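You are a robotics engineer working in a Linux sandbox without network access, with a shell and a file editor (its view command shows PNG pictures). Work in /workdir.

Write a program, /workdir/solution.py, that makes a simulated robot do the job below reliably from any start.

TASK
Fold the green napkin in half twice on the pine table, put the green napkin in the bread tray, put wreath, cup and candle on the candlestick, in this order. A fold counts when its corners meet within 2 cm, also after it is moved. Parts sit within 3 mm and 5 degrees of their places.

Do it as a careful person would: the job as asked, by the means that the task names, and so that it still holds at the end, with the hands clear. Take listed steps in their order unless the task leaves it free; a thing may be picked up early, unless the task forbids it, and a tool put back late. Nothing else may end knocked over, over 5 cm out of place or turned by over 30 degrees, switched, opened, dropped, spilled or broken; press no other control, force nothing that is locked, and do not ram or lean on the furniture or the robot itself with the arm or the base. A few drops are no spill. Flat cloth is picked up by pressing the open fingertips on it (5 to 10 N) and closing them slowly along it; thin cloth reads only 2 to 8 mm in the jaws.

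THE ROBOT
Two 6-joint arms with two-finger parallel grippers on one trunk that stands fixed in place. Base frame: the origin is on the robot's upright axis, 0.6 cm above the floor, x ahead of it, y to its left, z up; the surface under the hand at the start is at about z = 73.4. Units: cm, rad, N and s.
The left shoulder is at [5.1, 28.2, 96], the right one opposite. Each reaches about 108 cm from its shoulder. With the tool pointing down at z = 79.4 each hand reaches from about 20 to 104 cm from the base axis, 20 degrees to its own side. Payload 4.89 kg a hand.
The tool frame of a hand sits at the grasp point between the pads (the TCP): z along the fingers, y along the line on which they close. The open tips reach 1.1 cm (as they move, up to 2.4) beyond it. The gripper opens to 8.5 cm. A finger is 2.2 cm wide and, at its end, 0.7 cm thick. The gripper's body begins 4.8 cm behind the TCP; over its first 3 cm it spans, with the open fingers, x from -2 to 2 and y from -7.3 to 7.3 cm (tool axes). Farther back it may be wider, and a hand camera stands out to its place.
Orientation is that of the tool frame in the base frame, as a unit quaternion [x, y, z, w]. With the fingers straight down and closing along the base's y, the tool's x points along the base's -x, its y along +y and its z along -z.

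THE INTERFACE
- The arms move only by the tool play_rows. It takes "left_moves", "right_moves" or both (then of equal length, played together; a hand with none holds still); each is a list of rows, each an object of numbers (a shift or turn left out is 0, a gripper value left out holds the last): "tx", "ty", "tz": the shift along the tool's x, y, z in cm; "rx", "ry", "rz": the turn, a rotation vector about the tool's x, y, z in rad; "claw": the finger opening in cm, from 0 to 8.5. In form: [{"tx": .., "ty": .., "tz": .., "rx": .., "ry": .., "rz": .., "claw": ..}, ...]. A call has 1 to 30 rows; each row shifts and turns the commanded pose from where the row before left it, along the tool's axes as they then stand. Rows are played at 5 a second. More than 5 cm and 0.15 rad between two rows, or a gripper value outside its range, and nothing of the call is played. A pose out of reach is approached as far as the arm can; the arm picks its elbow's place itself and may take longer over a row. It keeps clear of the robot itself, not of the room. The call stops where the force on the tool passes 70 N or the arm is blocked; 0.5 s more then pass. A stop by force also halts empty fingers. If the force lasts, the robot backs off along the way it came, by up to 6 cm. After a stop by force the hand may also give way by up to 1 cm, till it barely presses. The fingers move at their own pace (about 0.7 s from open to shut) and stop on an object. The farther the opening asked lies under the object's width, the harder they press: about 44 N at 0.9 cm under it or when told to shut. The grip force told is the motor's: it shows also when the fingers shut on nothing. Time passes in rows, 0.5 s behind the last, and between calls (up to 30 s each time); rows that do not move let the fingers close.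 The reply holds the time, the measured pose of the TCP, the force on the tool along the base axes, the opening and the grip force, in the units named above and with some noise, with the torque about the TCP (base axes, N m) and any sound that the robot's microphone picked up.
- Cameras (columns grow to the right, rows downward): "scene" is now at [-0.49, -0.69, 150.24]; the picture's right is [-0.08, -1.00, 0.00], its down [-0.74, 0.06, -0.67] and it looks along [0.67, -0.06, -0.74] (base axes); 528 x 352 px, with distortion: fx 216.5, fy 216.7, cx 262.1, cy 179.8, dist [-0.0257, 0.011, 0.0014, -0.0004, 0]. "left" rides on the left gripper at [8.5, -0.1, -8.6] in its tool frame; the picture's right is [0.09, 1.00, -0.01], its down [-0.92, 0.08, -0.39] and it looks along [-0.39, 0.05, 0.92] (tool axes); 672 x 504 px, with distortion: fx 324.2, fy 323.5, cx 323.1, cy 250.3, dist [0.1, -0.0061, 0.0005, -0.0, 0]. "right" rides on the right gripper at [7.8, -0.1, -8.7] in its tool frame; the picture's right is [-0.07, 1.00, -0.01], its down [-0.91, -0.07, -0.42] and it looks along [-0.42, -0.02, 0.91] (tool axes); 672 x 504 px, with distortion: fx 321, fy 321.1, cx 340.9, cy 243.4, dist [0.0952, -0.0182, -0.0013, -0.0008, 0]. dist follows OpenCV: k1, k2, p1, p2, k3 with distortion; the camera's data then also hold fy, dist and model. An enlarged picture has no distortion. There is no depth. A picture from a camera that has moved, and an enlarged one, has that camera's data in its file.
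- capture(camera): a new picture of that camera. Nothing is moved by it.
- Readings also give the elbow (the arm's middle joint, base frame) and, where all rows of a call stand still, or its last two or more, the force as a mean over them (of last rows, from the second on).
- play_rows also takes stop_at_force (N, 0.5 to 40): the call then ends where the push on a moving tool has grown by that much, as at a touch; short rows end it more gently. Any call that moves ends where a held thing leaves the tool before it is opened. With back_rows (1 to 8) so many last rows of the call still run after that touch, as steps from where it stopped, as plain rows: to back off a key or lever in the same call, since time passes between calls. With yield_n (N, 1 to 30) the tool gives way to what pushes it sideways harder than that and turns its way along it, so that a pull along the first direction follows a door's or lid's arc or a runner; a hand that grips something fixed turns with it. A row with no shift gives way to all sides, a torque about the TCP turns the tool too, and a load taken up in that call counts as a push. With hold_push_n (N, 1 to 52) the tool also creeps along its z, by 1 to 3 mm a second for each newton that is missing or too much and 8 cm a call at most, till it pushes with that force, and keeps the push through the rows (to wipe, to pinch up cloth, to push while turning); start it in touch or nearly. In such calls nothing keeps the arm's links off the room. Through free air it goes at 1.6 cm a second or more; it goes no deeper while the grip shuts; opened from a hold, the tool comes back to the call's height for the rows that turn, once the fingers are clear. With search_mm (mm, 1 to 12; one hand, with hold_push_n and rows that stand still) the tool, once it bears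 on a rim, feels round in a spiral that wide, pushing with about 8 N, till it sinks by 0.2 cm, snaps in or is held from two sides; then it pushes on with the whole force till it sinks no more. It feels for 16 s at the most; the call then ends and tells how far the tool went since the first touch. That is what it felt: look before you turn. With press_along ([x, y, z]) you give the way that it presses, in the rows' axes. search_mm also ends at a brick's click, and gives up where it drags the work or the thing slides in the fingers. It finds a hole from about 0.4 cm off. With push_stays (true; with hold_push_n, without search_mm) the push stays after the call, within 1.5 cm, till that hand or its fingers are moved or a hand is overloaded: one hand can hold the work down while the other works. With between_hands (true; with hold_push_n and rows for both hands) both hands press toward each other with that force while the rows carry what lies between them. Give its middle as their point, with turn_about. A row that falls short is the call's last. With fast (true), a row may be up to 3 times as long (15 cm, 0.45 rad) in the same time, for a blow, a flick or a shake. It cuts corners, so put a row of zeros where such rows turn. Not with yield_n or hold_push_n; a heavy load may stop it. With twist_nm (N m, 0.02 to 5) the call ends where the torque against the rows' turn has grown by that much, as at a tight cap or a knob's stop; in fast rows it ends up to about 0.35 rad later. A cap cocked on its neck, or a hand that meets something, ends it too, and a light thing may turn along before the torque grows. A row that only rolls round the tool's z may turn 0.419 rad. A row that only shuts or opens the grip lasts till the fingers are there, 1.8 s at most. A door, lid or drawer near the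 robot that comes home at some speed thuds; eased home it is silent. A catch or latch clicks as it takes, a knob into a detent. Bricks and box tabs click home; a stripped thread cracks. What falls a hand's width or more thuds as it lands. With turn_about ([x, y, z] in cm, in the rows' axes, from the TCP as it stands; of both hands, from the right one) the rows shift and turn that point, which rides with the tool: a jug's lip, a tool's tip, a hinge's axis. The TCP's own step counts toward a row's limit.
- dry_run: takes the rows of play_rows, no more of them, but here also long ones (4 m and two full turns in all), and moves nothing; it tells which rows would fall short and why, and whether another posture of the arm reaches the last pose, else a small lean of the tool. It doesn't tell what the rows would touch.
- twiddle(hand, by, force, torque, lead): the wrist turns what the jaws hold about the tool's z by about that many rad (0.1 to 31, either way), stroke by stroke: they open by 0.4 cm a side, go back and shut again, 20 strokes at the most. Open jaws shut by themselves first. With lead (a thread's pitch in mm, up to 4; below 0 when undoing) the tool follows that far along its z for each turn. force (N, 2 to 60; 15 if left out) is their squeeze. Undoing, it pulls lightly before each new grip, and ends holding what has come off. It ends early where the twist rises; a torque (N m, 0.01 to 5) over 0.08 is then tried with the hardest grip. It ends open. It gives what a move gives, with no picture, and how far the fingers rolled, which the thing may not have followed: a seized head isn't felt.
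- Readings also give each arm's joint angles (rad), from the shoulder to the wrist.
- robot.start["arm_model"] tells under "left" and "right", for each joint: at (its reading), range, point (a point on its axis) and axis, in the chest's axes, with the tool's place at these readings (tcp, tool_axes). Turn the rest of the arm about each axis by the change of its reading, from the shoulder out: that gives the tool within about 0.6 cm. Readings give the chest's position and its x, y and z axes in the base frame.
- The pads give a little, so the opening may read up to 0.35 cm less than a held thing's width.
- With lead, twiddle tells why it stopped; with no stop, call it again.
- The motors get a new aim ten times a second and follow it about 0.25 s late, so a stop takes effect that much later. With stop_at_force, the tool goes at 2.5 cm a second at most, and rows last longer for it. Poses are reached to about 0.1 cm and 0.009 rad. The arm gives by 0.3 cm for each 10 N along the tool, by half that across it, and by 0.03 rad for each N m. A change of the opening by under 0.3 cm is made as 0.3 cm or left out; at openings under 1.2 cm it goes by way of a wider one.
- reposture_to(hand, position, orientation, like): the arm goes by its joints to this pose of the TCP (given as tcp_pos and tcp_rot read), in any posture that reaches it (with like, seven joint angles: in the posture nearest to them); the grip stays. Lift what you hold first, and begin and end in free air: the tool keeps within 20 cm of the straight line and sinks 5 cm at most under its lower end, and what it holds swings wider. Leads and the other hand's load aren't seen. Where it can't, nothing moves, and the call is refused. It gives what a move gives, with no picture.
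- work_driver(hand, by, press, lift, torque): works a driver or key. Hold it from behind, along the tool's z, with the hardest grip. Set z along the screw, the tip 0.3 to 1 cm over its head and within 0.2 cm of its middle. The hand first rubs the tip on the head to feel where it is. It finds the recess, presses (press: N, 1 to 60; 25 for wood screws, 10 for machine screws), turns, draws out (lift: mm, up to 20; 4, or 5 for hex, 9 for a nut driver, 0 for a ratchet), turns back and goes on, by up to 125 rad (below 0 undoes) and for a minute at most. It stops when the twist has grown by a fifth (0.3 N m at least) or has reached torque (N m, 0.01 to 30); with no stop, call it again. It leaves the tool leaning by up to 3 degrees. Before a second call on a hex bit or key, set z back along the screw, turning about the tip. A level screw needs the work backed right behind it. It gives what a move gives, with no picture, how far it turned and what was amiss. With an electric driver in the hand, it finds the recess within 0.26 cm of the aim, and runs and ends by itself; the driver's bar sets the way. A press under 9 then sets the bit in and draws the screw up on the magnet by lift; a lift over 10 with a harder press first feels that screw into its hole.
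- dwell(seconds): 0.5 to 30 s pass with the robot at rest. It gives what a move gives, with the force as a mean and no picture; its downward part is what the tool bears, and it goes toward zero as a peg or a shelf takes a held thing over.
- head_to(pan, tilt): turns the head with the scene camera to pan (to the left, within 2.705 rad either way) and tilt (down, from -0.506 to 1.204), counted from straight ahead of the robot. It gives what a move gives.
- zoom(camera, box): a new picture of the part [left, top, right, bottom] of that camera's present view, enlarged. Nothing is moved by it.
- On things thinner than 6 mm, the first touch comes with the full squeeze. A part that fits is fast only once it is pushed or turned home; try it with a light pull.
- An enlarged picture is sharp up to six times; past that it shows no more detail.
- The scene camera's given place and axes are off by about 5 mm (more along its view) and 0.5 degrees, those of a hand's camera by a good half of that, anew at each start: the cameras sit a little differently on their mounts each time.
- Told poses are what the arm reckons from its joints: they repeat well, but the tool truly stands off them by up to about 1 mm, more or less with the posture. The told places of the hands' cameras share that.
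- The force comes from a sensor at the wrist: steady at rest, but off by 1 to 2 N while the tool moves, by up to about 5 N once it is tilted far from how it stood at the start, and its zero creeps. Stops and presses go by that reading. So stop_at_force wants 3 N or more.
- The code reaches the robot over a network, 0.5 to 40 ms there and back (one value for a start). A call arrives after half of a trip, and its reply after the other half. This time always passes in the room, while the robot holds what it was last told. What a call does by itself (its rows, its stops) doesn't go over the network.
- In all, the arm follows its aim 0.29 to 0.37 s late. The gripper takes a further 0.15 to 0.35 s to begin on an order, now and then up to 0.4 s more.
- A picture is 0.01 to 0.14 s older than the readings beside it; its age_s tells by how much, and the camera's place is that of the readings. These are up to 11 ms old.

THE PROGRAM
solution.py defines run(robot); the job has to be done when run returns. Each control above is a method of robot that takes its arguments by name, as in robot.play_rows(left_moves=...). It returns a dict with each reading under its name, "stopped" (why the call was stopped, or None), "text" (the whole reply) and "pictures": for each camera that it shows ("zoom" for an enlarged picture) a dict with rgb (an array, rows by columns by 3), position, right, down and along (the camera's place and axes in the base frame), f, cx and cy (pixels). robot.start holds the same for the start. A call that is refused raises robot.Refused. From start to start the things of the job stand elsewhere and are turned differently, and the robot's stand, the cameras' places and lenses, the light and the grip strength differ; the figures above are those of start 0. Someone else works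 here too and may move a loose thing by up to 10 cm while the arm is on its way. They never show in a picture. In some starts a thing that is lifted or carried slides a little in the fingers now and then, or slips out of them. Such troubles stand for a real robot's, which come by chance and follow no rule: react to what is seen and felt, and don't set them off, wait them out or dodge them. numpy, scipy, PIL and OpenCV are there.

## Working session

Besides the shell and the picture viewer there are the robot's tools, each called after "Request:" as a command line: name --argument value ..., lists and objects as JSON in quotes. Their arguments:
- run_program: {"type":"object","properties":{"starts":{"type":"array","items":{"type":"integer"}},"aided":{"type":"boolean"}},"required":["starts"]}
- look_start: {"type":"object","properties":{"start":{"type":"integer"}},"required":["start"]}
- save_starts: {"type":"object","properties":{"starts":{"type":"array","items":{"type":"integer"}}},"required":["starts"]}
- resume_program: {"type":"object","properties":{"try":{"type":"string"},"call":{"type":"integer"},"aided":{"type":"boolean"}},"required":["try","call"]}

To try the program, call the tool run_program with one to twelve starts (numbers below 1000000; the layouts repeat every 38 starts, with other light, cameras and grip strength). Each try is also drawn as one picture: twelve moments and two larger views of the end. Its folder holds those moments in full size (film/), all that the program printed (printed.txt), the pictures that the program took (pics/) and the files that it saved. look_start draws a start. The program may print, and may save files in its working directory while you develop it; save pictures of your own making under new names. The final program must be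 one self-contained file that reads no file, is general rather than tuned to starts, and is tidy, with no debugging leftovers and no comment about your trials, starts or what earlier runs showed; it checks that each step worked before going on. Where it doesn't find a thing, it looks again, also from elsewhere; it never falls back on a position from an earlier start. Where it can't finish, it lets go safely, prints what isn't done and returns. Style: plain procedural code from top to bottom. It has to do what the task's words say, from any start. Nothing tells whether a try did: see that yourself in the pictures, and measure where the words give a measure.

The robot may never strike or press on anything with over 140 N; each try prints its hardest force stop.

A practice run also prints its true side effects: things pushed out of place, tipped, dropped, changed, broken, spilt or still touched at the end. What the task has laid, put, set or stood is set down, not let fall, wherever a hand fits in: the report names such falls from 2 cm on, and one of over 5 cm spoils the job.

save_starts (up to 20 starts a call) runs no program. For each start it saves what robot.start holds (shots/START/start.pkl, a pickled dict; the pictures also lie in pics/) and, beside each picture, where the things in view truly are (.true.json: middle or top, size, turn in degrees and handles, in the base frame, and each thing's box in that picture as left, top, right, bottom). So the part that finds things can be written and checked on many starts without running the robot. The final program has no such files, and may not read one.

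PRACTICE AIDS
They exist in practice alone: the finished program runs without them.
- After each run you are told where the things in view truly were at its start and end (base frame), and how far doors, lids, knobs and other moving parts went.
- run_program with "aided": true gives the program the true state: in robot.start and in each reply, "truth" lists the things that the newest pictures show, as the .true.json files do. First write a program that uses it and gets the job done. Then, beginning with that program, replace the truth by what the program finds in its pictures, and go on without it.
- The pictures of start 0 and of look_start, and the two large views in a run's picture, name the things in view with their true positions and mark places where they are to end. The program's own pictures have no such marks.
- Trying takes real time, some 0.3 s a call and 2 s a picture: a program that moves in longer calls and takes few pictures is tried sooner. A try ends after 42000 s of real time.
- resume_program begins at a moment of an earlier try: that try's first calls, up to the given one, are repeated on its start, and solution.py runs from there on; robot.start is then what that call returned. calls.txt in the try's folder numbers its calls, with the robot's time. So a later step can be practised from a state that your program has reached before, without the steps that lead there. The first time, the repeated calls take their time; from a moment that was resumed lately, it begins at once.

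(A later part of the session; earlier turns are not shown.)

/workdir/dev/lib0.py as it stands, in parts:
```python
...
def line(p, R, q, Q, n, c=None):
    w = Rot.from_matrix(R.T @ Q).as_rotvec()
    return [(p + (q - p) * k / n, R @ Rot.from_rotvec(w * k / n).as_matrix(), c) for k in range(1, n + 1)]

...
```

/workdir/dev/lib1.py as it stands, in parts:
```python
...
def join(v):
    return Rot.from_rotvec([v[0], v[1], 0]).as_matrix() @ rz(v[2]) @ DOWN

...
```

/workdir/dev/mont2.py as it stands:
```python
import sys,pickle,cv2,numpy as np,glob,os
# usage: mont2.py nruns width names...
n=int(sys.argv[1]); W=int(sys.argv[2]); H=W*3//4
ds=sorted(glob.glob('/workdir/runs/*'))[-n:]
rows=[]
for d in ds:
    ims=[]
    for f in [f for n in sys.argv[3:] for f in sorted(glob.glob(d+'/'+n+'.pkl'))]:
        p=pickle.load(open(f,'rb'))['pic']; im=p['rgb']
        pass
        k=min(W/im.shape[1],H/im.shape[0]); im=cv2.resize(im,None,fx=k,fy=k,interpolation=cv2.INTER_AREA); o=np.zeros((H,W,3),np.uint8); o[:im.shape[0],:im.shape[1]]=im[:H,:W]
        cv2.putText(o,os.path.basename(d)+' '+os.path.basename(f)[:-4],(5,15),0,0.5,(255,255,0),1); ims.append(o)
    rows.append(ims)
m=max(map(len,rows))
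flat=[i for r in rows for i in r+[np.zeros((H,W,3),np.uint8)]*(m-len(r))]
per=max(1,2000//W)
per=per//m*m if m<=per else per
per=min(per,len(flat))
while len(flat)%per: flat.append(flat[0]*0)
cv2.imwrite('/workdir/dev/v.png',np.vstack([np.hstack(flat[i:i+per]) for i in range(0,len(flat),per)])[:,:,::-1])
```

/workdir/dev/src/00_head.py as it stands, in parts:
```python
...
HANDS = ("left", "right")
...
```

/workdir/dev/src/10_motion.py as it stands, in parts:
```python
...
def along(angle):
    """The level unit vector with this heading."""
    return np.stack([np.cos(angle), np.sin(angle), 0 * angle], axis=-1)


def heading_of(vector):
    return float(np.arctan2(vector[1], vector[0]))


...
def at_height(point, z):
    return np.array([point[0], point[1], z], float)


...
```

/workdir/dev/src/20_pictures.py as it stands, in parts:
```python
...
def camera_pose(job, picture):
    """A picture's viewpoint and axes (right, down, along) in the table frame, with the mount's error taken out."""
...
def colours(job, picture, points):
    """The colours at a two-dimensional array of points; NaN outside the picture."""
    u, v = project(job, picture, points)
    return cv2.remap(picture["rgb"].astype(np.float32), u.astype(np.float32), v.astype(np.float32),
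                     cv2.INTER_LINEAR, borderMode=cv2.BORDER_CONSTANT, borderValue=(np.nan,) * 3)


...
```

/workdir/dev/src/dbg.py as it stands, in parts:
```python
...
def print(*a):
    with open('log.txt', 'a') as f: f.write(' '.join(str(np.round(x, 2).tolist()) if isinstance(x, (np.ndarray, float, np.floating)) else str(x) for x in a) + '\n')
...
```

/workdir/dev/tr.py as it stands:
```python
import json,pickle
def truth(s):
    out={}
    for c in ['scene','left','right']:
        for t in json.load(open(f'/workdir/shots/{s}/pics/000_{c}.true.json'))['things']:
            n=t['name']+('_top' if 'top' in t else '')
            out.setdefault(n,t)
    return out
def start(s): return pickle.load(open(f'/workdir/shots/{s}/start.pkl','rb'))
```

View /workdir/dev/v.png

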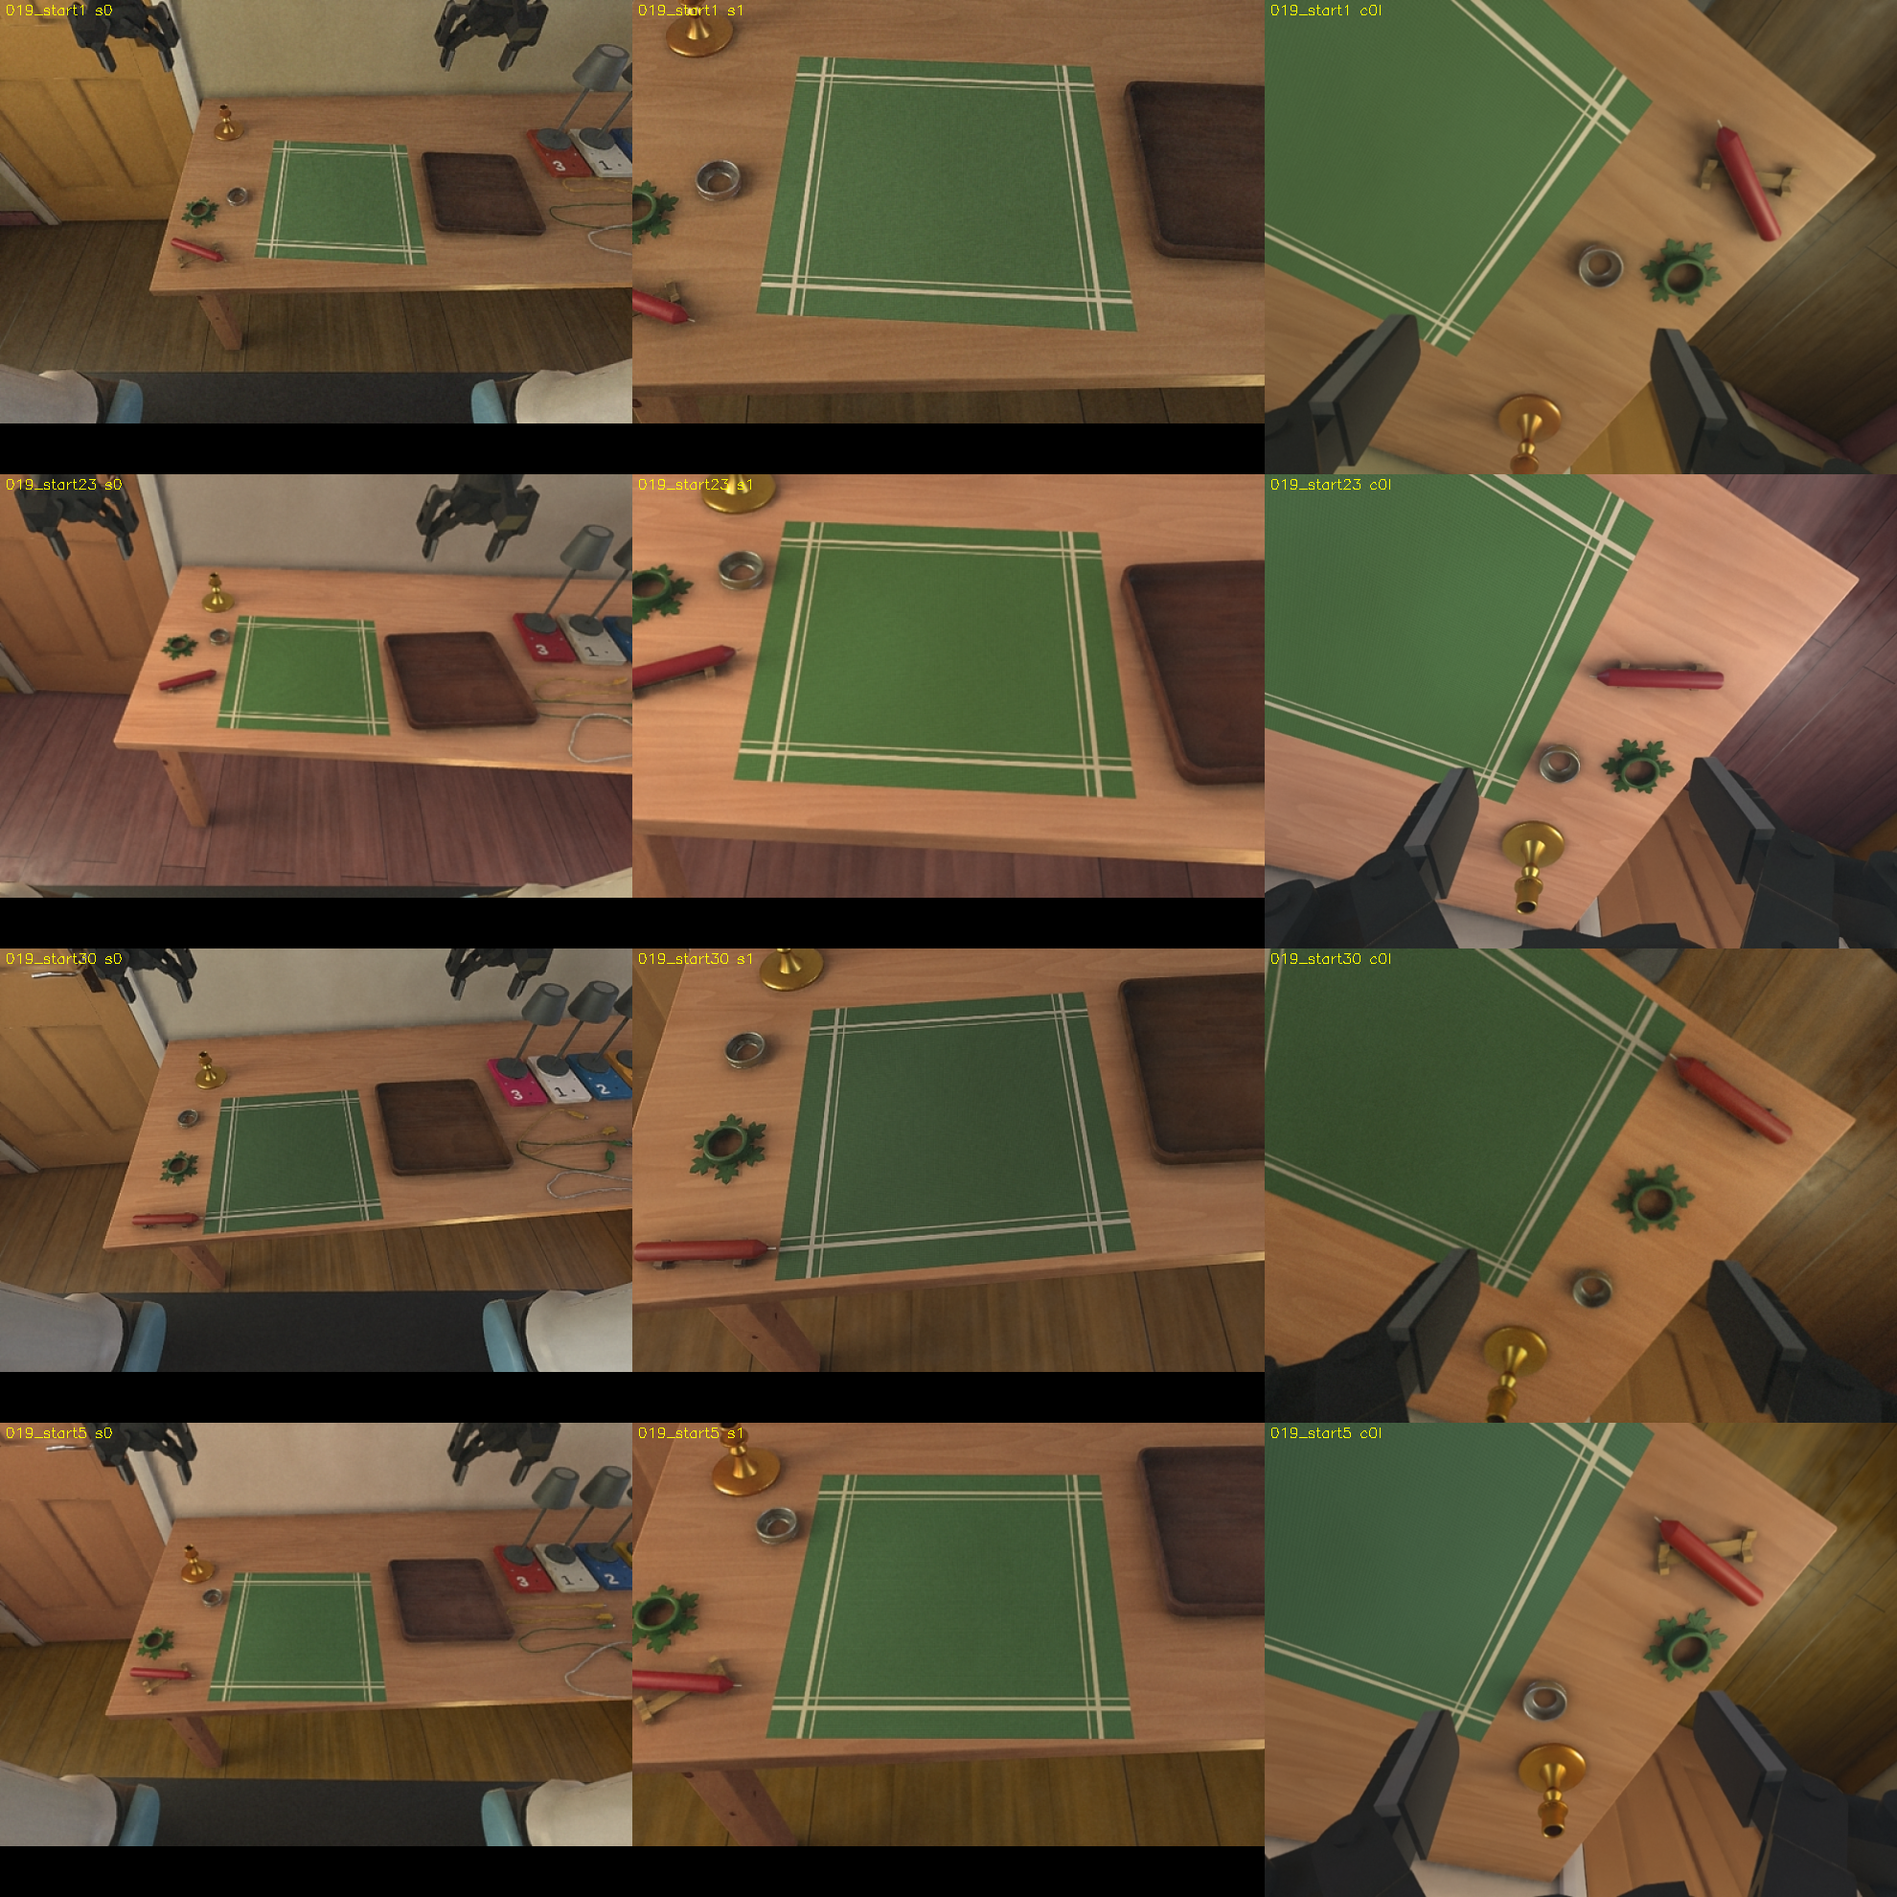

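```bash
cd /workdir/dev; cat > geo.py <<'E'
from tr import *; import numpy as np
for s in range(38):
    T=truth(s); tb=T['pine table_top']; a=np.radians(tb['yaw']+180); F=np.array([[np.cos(a),-np.sin(a)],[np.sin(a),np.cos(a)]]); O=np.array(tb['top'][:2])-35*F[:,0]; O-=F[:,1]*(O@F[:,1])
    f=lambda n:(np.array(T[n]['centre'][:2])-O)@F if n in T else np.array([np.nan]*2)
    c=f('green napkin'); r=lambda n:'%3.0f,%3.0f'%tuple(f(n)-[0,c[1]])
    tw=T['bread tray']['size'][0]/2+0.6
    print('%2d edge %.0f nap %3.0f,%3.0f | stick %s wr %s cup %s cand %s | tray x %.0f..%.0f y %.1f'%(s,O[0],*c,r('brass candlestick'),r('leaf wreath'),r('drip cup'),r('red candle'),f('bread tray')[0]-tw,f('bread tray')[0]+tw,f('bread tray')[1]+tw-c[1]))
E
python3 geo.py
```

```text
 0 edge 45 nap  26, -1 | stick  45, 30 wr  24, 37 cup  28, 27 cand  11, 31 | tray x 4..31 y -21.2
 1 edge 35 nap  26,-10 | stick  52, 33 wr  21, 36 cup  25, 27 cand   9, 35 | tray x 12..39 y -22.8
 2 edge 34 nap  23, -6 | stick  45, 31 wr  17, 36 cup  31, 28 cand   7, 30 | tray x 14..41 y -21.4
 3 edge 38 nap  25,  5 | stick  42, 28 wr  16, 31 cup  30, 27 cand   6, 33 | tray x 9..38 y -23.3
 4 edge 36 nap  26, -2 | stick  49, 31 wr  25, 28 cup  36, 39 cand  11, 31 | tray x 9..39 y -21.9Traceback (most recent call last):
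  File "/workdir/dev/geo.py", line 6, in <module>
    tw=T['bread tray']['size'][0]/2+0.6
       ~^^^^^^^^^^^^^^
KeyError: 'bread tray'
```

```bash
cd /workdir/dev; python3 mont2.py 2 490 'c[0-3]l' 'c[0-3]r'
```

```text
(no output)
```

View /workdir/dev/v.png

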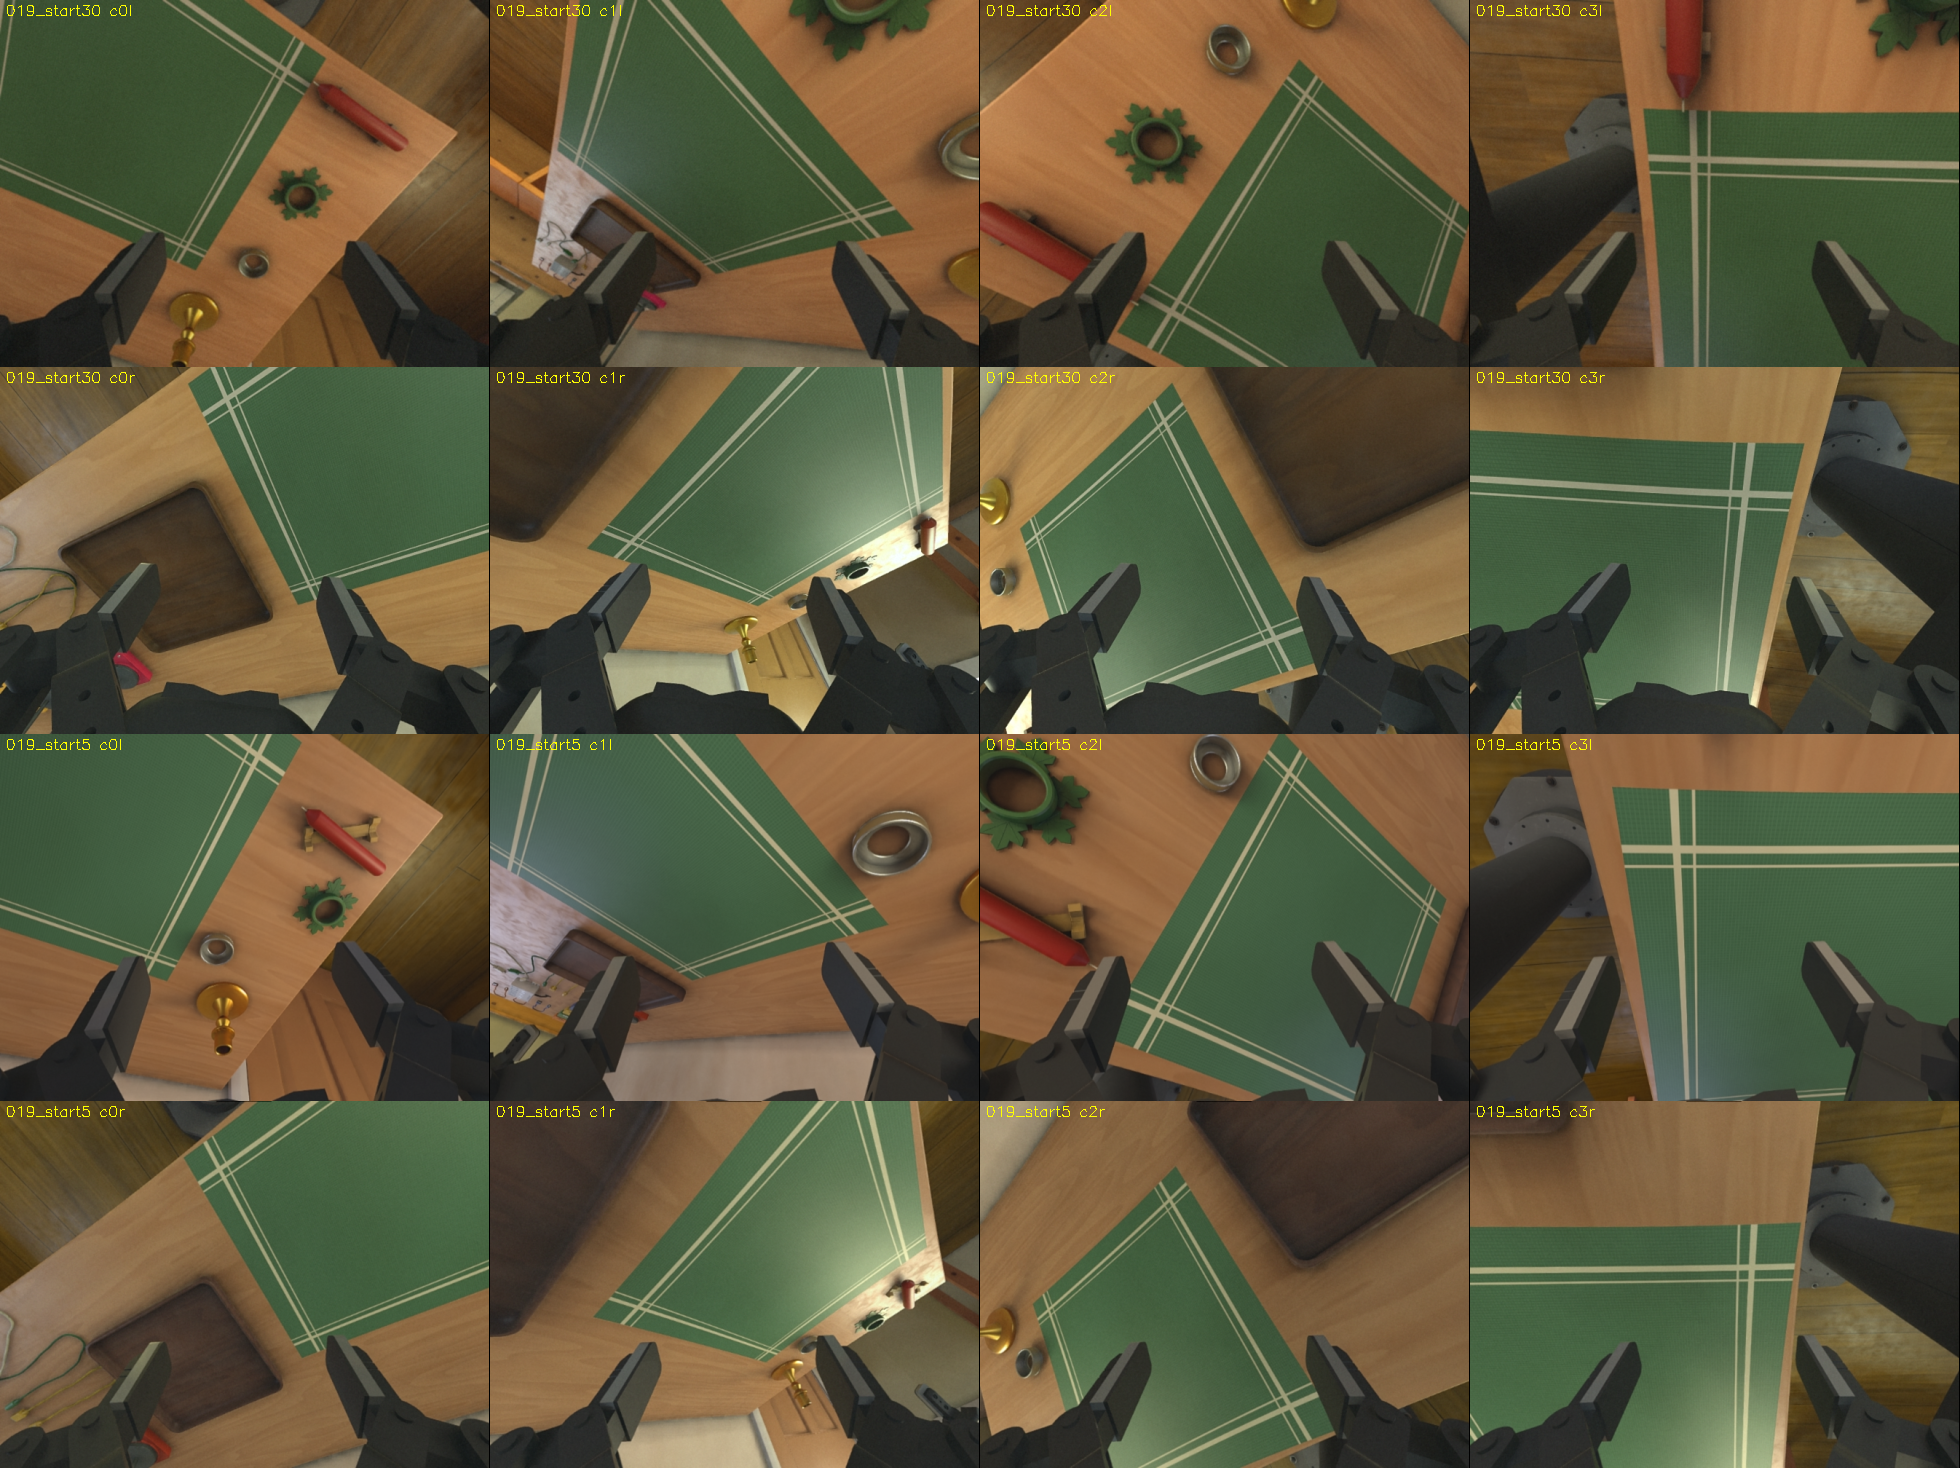

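```bash
cd /workdir/dev; sed -i "s/tw=T\['bread tray'\]\['size'\]\[0\]\/2+0.6/tw=T['bread tray']['size'][0]\/2+0.6 if 'bread tray' in T else 14/" geo.py; python3 geo.py; python3 -c "
import pickle
d=pickle.load(open('../runs/019_start5/c0l.pkl','rb'))
for k,v in d['truth'].items():
    if any(w in k for w in ('napkin','tray','candle','cup','wreath','pine','rest')): print(k,v)
print(list(d['truth']))"
```

```text
 0 edge 45 nap  26, -1 | stick  45, 30 wr  24, 37 cup  28, 27 cand  11, 31 | tray x 4..31 y -21.2
 1 edge 35 nap  26,-10 | stick  52, 33 wr  21, 36 cup  25, 27 cand   9, 35 | tray x 12..39 y -22.8
 2 edge 34 nap  23, -6 | stick  45, 31 wr  17, 36 cup  31, 28 cand   7, 30 | tray x 14..41 y -21.4
 3 edge 38 nap  25,  5 | stick  42, 28 wr  16, 31 cup  30, 27 cand   6, 33 | tray x 9..38 y -23.3
 4 edge 36 nap  26, -2 | stick  49, 31 wr  25, 28 cup  36, 39 cand  11, 31 | tray x 9..39 y -21.9
 5 edge 32 nap  21,  2 | stick  43, 30 wr  18, 36 cup  32, 24 cand   9, 32 | tray x nan..nan y nan
 6 edge 37 nap  23,-12 | stick  38, 34 wr  19, 35 cup  17, 26 cand   9, 31 | tray x 3..32 y -19.7
 7 edge 46 nap  23,  5 | stick  39, 33 wr  22, 35 cup  18, 26 cand   7, 30 | tray x 5..35 y -19.7
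 8 edge 31 nap  30, -2 | stick  40, 32 wr  21, 38 cup  19, 24 cand   5, 31 | tray x nan..nan y nan
 9 edge 31 nap  28,  4 | stick  45, 32 wr  27, 38 cup  26, 27 cand  13, 34 | tray x 4..32 y -23.0
10 edge 36 nap  28,  0 | stick  49, 34 wr  22, 35 cup  18, 24 cand  10, 30 | tray x 15..44 y -23.4
11 edge 31 nap  26, -7 | stick  41, 31 wr  18, 33 cup  31, 29 cand   6, 33 | tray x 18..46 y -22.0
12 edge 41 nap  24, 10 | stick  48, 32 wr  20, 26 cup  33, 34 cand  10, 27 | tray x 13..44 y -23.8
13 edge 47 nap  30,  0 | stick  44, 30 wr  20, 37 cup  21, 28 cand   5, 33 | tray x 13..42 y -20.5
14 edge 40 nap  24,  6 | stick  48, 28 wr  19, 31 cup  34, 25 cand   6, 34 | tray x 15..45 y -21.3
15 edge 38 nap  27,  1 | stick  39, 40 wr  22, 38 cup  24, 29 cand   8, 34 | tray x 15..45 y -21.2
16 edge 39 nap  32, -2 | stick  45, 36 wr  16, 34 cup  33, 38 cand   7, 29 | tray x nan..nan y nan
17 edge 39 nap  23,  3 | stick  48, 30 wr  34, 28 cup  19, 29 cand   6, 30 | tray x 4..34 y -22.1
18 edge 37 nap  27,  2 | stick  40, 29 wr  17, 40 cup  20, 27 cand   8, 32 | tray x 6..36 y -20.2
19 edge 48 nap  24,-10 | stick  45, 36 wr  24, 36 cup  25, 26 cand   6, 33 | tray x 2..31 y -24.4
20 edge 32 nap  27,  6 | stick  53, 30 wr  18, 38 cup  35, 25 cand   8, 34 | tray x 2..32 y -23.3
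21 edge 32 nap  22,  6 | stick  41, 28 wr  21, 37 cup  20, 28 cand   6, 29 | tray x 2..32 y -21.0
22 edge 41 nap  29,  2 | stick  45, 33 wr  33, 33 cup  20, 25 cand  11, 31 | tray x 2..33 y -23.8
23 edge 45 nap  25, -3 | stick  51, 27 wr  31, 34 cup  35, 24 cand  18, 29 | tray x nan..nan y nan
24 edge 29 nap  30, -2 | stick  55, 35 wr  15, 29 cup  32, 30 cand   7, 34 | tray x 18..46 y -20.7
25 edge 33 nap  28,  0 | stick  46, 32 wr  21, 34 cup  35, 29 cand   6, 33 | tray x 6..34 y -21.5
26 edge 48 nap  26,  8 | stick  38, 31 wr  20, 37 cup  27, 27 cand   4, 32 | tray x 8..36 y -22.8
27 edge 34 nap  28,  1 | stick  41, 32 wr  19, 34 cup  25, 24 cand   7, 30 | tray x 15..43 y -22.7
28 edge 41 nap  25,  8 | stick  31, 28 wr  19, 33 cup  17, 24 cand   4, 31 | tray x 16..44 y -21.3
29 edge 44 nap  29, -6 | stick  38, 27 wr  17, 35 cup  24, 24 cand   7, 32 | tray x 13..44 y -22.3
30 edge 30 nap  21,  5 | stick  49, 24 wr  18, 28 cup  33, 28 cand   4, 28 | tray x 10..41 y -23.7
31 edge 36 nap  27, -9 | stick  52, 17 wr  27, 40 cup  35, 27 cand   9, 31 | tray x 3..34 y -20.6
32 edge 34 nap  25, -4 | stick  43, 34 wr  23, 35 cup  26, 25 cand   6, 35 | tray x 9..38 y -19.8
33 edge 35 nap  23, -8 | stick  44, 32 wr  18, 37 cup  19, 27 cand   4, 32 | tray x 11..40 y -22.0
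34 edge 47 nap  25, -0 | stick  42, 28 wr  17, 29 cup  28, 29 cand   5, 30 | tray x 2..31 y -20.6
35 edge 42 nap  26,  1 | stick  47, 33 wr  21, 35 cup  32, 28 cand  10, 33 | tray x nan..nan y nan
36 edge 44 nap  25,  7 | stick  36, 37 wr  22, 36 cup  23, 27 cand   9, 33 | tray x 19..48 y -20.2
37 edge 30 nap  33, -8 | stick  58, 26 wr  21, 32 cup  41, 27 cand   8, 32 | tray x 9..37 y -21.7
green napkin {'name': 'green napkin', 'centre': [53.4, 5.3, 74.1], 'corners': [[73.5, -14.6, 74.1], [73.2, 25.4, 74.1], [33.2, 25.1, 74.1], [33.5, -14.9, 74.1]], 'top_z': 74.1, 'own_corners': [[33.2, 25.1, 74.1], [33.5, -14.9, 74.1], [73.5, -14.6, 74.1], [73.2, 25.4, 74.1]], 'lies_open': 1.0}
pine table_top {'name': 'pine table', 'top': [69.6, -44.9, 74.0], 'size': [68.0, 185.0], 'yaw': -177.0}
bread tray_top {'name': 'bread tray', 'top': [63.2, -34.2, 74.7], 'size': [26.7, 26.7], 'yaw': -88.0}
brass candlestick {'name': 'brass candlestick', 'centre': [73.4, 36.5, 78.9], 'size': [9.6, 9.6, 9.6], 'yaw': 168.0, 'tilt': 0, 'foot_top_z': [74.0, 83.7]}
leaf wreath {'name': 'leaf wreath', 'centre': [48.5, 41.3, 74.8], 'size': [9.0, 10.4, 1.5], 'yaw': 44.0, 'tilt': 0, 'foot_top_z': [74.0, 75.6]}
drip cup {'name': 'drip cup', 'centre': [62.8, 29.7, 74.8], 'size': [5.4, 5.4, 1.5], 'yaw': -91.0, 'tilt': 0, 'foot_top_z': [74.0, 75.6]}
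red candle {'name': 'red candle', 'centre': [39.3, 36.7, 75.3], 'size': [2.1, 2.1, 14.3], 'yaw': -172.0, 'tilt': 88, 'foot_top_z': [73.8, 76.8]}
candle rest {'name': 'candle rest', 'centre': [38.7, 35.7, 74.6], 'size': [9.6, 3.1, 1.1], 'yaw': -53.0, 'tilt': 0, 'foot_top_z': [74.0, 75.1]}
bread tray {'name': 'bread tray', 'centre': [63.2, -34.2, 75.3], 'size': [27.9, 27.9, 2.6], 'yaw': -88.0, 'tilt': 0, 'foot_top_z': [74.0, 76.6]}
['green napkin', 'pine table_top', 'bread tray_top', 'brass candlestick', 'leaf wreath', 'drip cup', 'red candle', 'candle rest', 'bread tray']
```

```bash
cd /workdir/dev/src; cat >> 20_pictures.py <<'E'


def grid(centre, half, pitch):
    """A level square of points round a centre. The first index runs along x."""
    steps = np.arange(-half, half + pitch / 2, pitch)
    x, y = np.meshgrid(steps, steps, indexing="ij")
    return centre + np.stack([x, y, 0 * x], axis=-1)


def profiles(start, end, offsets, count=40):
    """Rows of points across a line. Positive offsets lie to its right."""
    return np.linspace(start, end, count)[:, None] + offsets[:, None] * along(heading_of(end - start) - np.pi / 2)


def is_green(rgb):
    return rgb[..., 1] > 1.06 * np.maximum(rgb[..., 0], rgb[..., 2]) + 3


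def is_wood(rgb):
    return rgb[..., 0] > 1.08 * rgb[..., 1] + 3


def largest_patch(mask):
    labels, count = ndimage.label(mask)
    return labels == 1 + np.argmax(np.bincount(labels.ravel())[1:]) if count else mask


def box_round(points):
    """The corners of the smallest rectangle round some points, anticlockwise."""
    corners = cv2.boxPoints(cv2.minAreaRect(points[:, :2].astype(np.float32))).astype(float)
    return np.column_stack([corners, np.full(4, points[0, 2])])


def sides(corners):
    return list(zip(corners, np.roll(corners, -1, axis=0)))


def right_of(points, start, end):
    """How far points lie to the right of a line, which is outside for the sides of an outline."""
    return (points - start) @ along(heading_of(end - start) - np.pi / 2)
E
cat > 30_survey.py <<'E'


# ---------------------------------------------------------------- finding the napkin

def rough_napkin(job, picture, z=0.1):
    """The rectangle round the largest green patch on the table, or None."""
    points = grid(at_height(job.middle, z), 65, 0.25)
    green = cv2.morphologyEx(is_green(colours(job, picture, points)).astype(np.uint8), cv2.MORPH_CLOSE, np.ones((7, 7)))
    core = largest_patch(ndimage.distance_transform_edt(ndimage.binary_fill_holes(green)) * 0.25 > 6.5)
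    if core.sum() < 100:
        return None
    corners = box_round(points[core])
    outward = np.array([along(heading_of(end - start) - np.pi / 2) for start, end in sides(corners)])
    return corners + 6.4 * (outward + np.roll(outward, 1, axis=0))


def hem_points(job, picture, start, end, spread=1.8):
    """Points near a line at which green cloth gives way to wood."""
    points = profiles(start, end, np.arange(-spread, spread + 0.5, 0.04))[1:-1]
    rgb = cv2.blur(colours(job, picture, points), (3, 1))
    green, rows = is_green(rgb), np.arange(len(points))
    first = np.argmin(green, axis=1)
    beyond = np.minimum(first + 10, green.shape[1] - 1)
    return points[rows, first][(first > 8) & is_wood(rgb[rows, beyond])]


# ---------------------------------------------------------------- survey

def calibrate(job, pictures, corners):
    """Finds the errors of the camera mounts that make all pictures agree on the flat napkin's outline."""
    cameras = list(job.mount_error)
    leeway = np.concatenate([np.repeat([0.5, 0.009] if camera == "scene" else [0.3, 0.005], 3) for camera in cameras])
    sightings = []
    for picture in pictures:
        place, axes = camera_pose(job, picture)
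        for side, (start, end) in enumerate(sides(corners)):
            rays = hem_points(job, picture, start, end) - place
            sightings.append((picture, side, rays[-rays[:, 2] > 0.55 * np.linalg.norm(rays, axis=1)] @ axes))

    def misfit(values):
        job.mount_error = dict(zip(cameras, values[8:].reshape(-1, 6)))
        outline = sides(corners + np.pad(values[:8].reshape(4, 2), ((0, 0), (0, 1))))
        errors = [values[8:] / leeway]
        for picture, side, rays in sightings:
            place, axes = camera_pose(job, picture)
            rays = rays @ axes.T
            off = right_of(place + rays * (corners[0, 2] - place[2]) / rays[:, 2:], *outline[side])
            errors.append(np.arcsinh(off / 0.2))
        return np.concatenate(errors)

    values = least_squares(misfit, np.zeros(8 + len(leeway)), x_scale=np.concatenate([np.ones(8), leeway])).x
    job.dbg = misfit(values)[18:] * 0.2
    return corners + np.pad(values[:8].reshape(4, 2), ((0, 0), (0, 1)))


def find_table_edge(job, pictures, corners):
    """A point on the table's near edge and the heading across it: the line that all pictures show in one place."""
    middle = at_height(corners.mean(axis=0), 0)
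    offsets = np.arange(15, 50, 0.05)
    best = (0, None, None)
    for heading in np.arange(-0.3, 0.3, 0.003):
        points = profiles(middle - 36 * along(heading - np.pi / 2), middle + 36 * along(heading - np.pi / 2), offsets, 48)
        bare = np.max([right_of(points, *side) for side in sides(corners)], axis=0)[:, 2:-2] > 0.4
        steps = []
        for picture in pictures:
            rgb = np.log(colours(job, picture, points) + 10)
            steps.append(np.where(bare, np.minimum(np.abs(rgb[:, 4:] - rgb[:, :-4]).sum(axis=2), 1), np.nan))
        score = np.nansum(steps, axis=(0, 1)) / (np.isfinite(steps).sum(axis=(0, 1)) + 20)
        if score.max() > best[0]:
            best = (score.max(), middle - offsets[2 + np.argmax(score)] * along(heading), heading)
    return best
E
cd ..; cat > ld.py <<'E'
import pickle,glob,re,time,os,sys
src=''.join(open(f).read() for f in sorted(glob.glob('/workdir/dev/src/[0-9]*.py')))
exec(src)
def load(d,n): return pickle.load(open(f'{d}/{n}.pkl','rb'))
def newjob(origin=(0,0,74),axes=np.eye(3)):
    return SimpleNamespace(origin=np.array(origin,float),axes=axes,mount_error={c:np.zeros(6) for c in ('scene',)+HANDS},middle=np.array([65.,0,0]))
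E
cat > t_cal.py <<'E'
exec(open('/workdir/dev/ld.py').read())
np.set_printoptions(precision=2,suppress=True,linewidth=200)
for d in sorted(glob.glob('../runs/019*')):
    D=load(d,'s0'); T=D['truth']; job=newjob((0,0,D['origin'][2]))
    t=time.time()
    c=rough_napkin(job,D['pic']); tcs=np.array(T['green napkin']['own_corners'])
    err=lambda c:np.array([(p-tcs[np.argmin(np.linalg.norm(tcs[:,:2]-p[:2],axis=1))])[:2] for p in c]).ravel()
    print(d,err(c),np.cross(c[1]-c[0],c[2]-c[1])[2]>0)
    pics=[load(d,'s1')['pic']]+[load(d,'c%d%s'%(i,h))['pic'] for i in range(4) for h in 'lr']
    for k in range(2):
        c=calibrate(job,pics,c); print(err(c),len(job.dbg),job.dbg.std().round(3),[round(np.linalg.norm(a-b),2).item() for a,b in sides(c)])
    for k,v in job.mount_error.items(): print(' ',k,v[:3],np.degrees(v[3:]))
    pickle.dump(job.mount_error,open(d+'/me.p','wb'))
    t1=time.time()
    s,p,h=find_table_edge(job,pics[1:5]+pics[7:],c)
    print('edge',round(s,2),((p+job.origin-D['origin'])@D['axes'])[0].round(2),np.degrees(h-heading_of(D['axes'][:,0])).round(2),'time',round(t1-t,1),round(time.time()-t1,1))
E
python3 t_cal.py
```

```text
../runs/019_start1 [-0.21  0.5  -1.6   0.61 -1.7  -0.43 -0.31 -0.45] True
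[ 0.09  0.04 -0.27  0.06 -0.25 -0.2   0.15 -0.1 ] 505 0.028 [39.71, 39.8, 39.66, 39.82]
[ 0.08  0.05 -0.29  0.03 -0.27 -0.2   0.17 -0.1 ] 572 0.03 [39.69, 39.83, 39.62, 39.82]
  scene [ 0.21 -0.35 -0.33] [ 0.23 -0.13  0.15]
  left [ 0.28 -0.13  0.24] [0.05 0.29 0.04]
  right [0.08 0.04 0.3 ] [ 0.08  0.03 -0.08]
edge 0.63 0.18 0.03 time 0.5 2.3
../runs/019_start23 [1.2  1.59 0.17 1.64 0.13 0.87 1.16 0.82] True
[ 0.22  0.29 -0.22  0.24 -0.33 -0.07  0.19 -0.07] 441 0.023 [39.62, 39.63, 39.53, 39.59]
[ 0.15  0.05 -0.24  0.07 -0.3  -0.1   0.16 -0.07] 574 0.027 [39.67, 39.78, 39.59, 39.83]
  scene [ 0.57 -0.09 -0.51] [-0.32  0.31 -0.17]
  left [-0.08  0.19 -0.1 ] [ 0.35 -0.12  0.08]
  right [0.2  0.12 0.41] [ 0.19 -0.   -0.08]
edge 0.76 0.31 -0.09 time 0.4 2.4
../runs/019_start30 [ 0.18 -0.64  0.34  0.19 -0.34  0.35 -0.6  -0.38] True
[ 0.11 -0.09 -0.    0.05 -0.19  0.02 -0.21 -0.07] 560 0.032 [39.88, 39.74, 39.83, 39.71]
[ 0.11 -0.09 -0.    0.05 -0.19  0.02 -0.22 -0.08] 591 0.032 [39.88, 39.74, 39.82, 39.69]
  scene [ 0.15 -0.63 -0.13] [-0.38 -0.1   0.45]
  left [-0.21  0.55 -0.08] [ 0.29  0.28 -0.01]
  right [-0.02  0.29 -0.03] [-0.09  0.14  0.06]
edge 0.73 -0.24 0.47 time 0.5 2.3
../runs/019_start5 [ 0.6  -0.   -0.35 -0.3  -0.05 -1.25  0.9  -0.95] True
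[ 0.14  0.06 -0.05  0.09 -0.08 -0.06  0.1  -0.01] 570 0.027 [39.81, 39.86, 39.81, 39.93]
[ 0.12  0.07 -0.06  0.08 -0.07 -0.06  0.12  0.01] 589 0.022 [39.82, 39.86, 39.81, 39.94]
  scene [-0.17  0.11 -0.29] [ 0.04 -0.34 -0.28]
  left [-0.17 -0.28  0.15] [0.18 0.09 0.09]
  right [ 0.19 -0.02  0.14] [ 0.14  0.31 -0.1 ]
edge 0.8 0.28 -0.08 time 0.4 2.4
```

```bash
cd /workdir/dev; python3 - <<'E'
import re
s=open('src/30_survey.py').read()
a=s.index('def hem_points'); b=s.index('# ---------------------------------------------------------------- survey')
s=s[:a]+'''def hem_points(job, picture, start, end, spread=1.8):
    """Points near a line at which green cloth gives way to wood."""
    points = profiles(start, end, np.arange(-spread - 0.4, spread + 0.7, 0.04))[1:-1]
    found = []
    for row, rgb in zip(points, cv2.blur(np.nan_to_num(colours(job, picture, points)), (3, 1))):
        first = np.argmin(is_green(rgb))
        if 8 <= first < len(row) - 16 and is_wood(rgb[first + 15]):
            tint = rgb[first - 8:first + 16] @ [-1, 1, 0]
            found.append(row[first - 8 + np.argmin(tint > (tint[0] + tint[-1]) / 2)])
    return np.reshape(found, (-1, 3))


'''+s[b:]
open('src/30_survey.py','w').write(s)
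E
python3 t_cal.py
```

```text
../runs/019_start1 [-0.21  0.5  -1.6   0.61 -1.7  -0.43 -0.31 -0.45] True
[ 0.08 -0.01 -0.02 -0.01 -0.12 -0.08  0.07 -0.05] 476 0.022 [39.95, 39.99, 39.87, 39.92]
[ 0.    0.03 -0.2  -0.05 -0.11 -0.11  0.1  -0.03] 580 0.026 [39.87, 40.0, 39.86, 39.91]
  scene [ 0.22 -0.3  -0.03] [ 0.25 -0.13  0.17]
  left [ 0.27 -0.15  0.18] [0.03 0.3  0.06]
  right [0.1  0.07 0.22] [ 0.11 -0.01 -0.05]
edge 0.63 0.11 0.03 time 0.5 2.2
../runs/019_start23 [1.2  1.59 0.17 1.64 0.13 0.87 1.16 0.82] True
[ 0.3   0.46  0.01  0.5  -0.23  0.06  0.11 -0.03] 445 0.13 [39.77, 39.51, 39.71, 39.45]
[ 0.04 -0.08 -0.06 -0.1  -0.12 -0.    0.05  0.  ] 575 0.023 [39.95, 40.05, 39.88, 40.04]
  scene [ 0.58 -0.19 -0.35] [-0.37  0.32 -0.18]
  left [-0.11  0.19 -0.2 ] [ 0.33 -0.07  0.08]
  right [0.18 0.05 0.4 ] [ 0.14  0.03 -0.11]
edge 0.76 0.25 -0.09 time 0.5 2.2
../runs/019_start30 [ 0.18 -0.64  0.34  0.19 -0.34  0.35 -0.6  -0.38] True
[ 0.    0.01 -0.11 -0.   -0.03 -0.09 -0.02  0.09] 565 0.026 [40.03, 40.0, 40.1, 40.0]
[-0.01  0.02 -0.1  -0.   -0.02 -0.09 -0.03  0.08] 602 0.024 [40.04, 40.0, 40.09, 40.0]
  scene [ 0.15 -0.53  0.18] [-0.34 -0.13  0.49]
  left [-0.21  0.51 -0.11] [0.25 0.27 0.03]
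  right [ 0.02  0.32 -0.13] [-0.09  0.08  0.1 ]
edge 0.7 -0.3 0.47 time 0.5 2.2
../runs/019_start5 [ 0.6  -0.   -0.35 -0.3  -0.05 -1.25  0.9  -0.95] True
[ 0.08  0.01  0.06 -0.01  0.07  0.02  0.04  0.02] 523 0.021 [39.98, 40.03, 40.03, 40.0]
[ 0.08  0.01  0.08 -0.01  0.05  0.03  0.01  0.06] 589 0.02 [40.0, 40.04, 40.04, 40.05]
  scene [-0.21  0.19 -0.01] [ 0.06 -0.33 -0.32]
  left [-0.19 -0.29  0.11] [0.17 0.1  0.1 ]
  right [ 0.17 -0.04  0.09] [ 0.12  0.33 -0.1 ]
edge 0.8 0.25 -0.08 time 0.5 2.2
```

```bash
cd /workdir/dev; python3 mont2.py 2 490 d0 w0 u0 w1 u1 u2 k0 k1left
```

```text
(no output)
```

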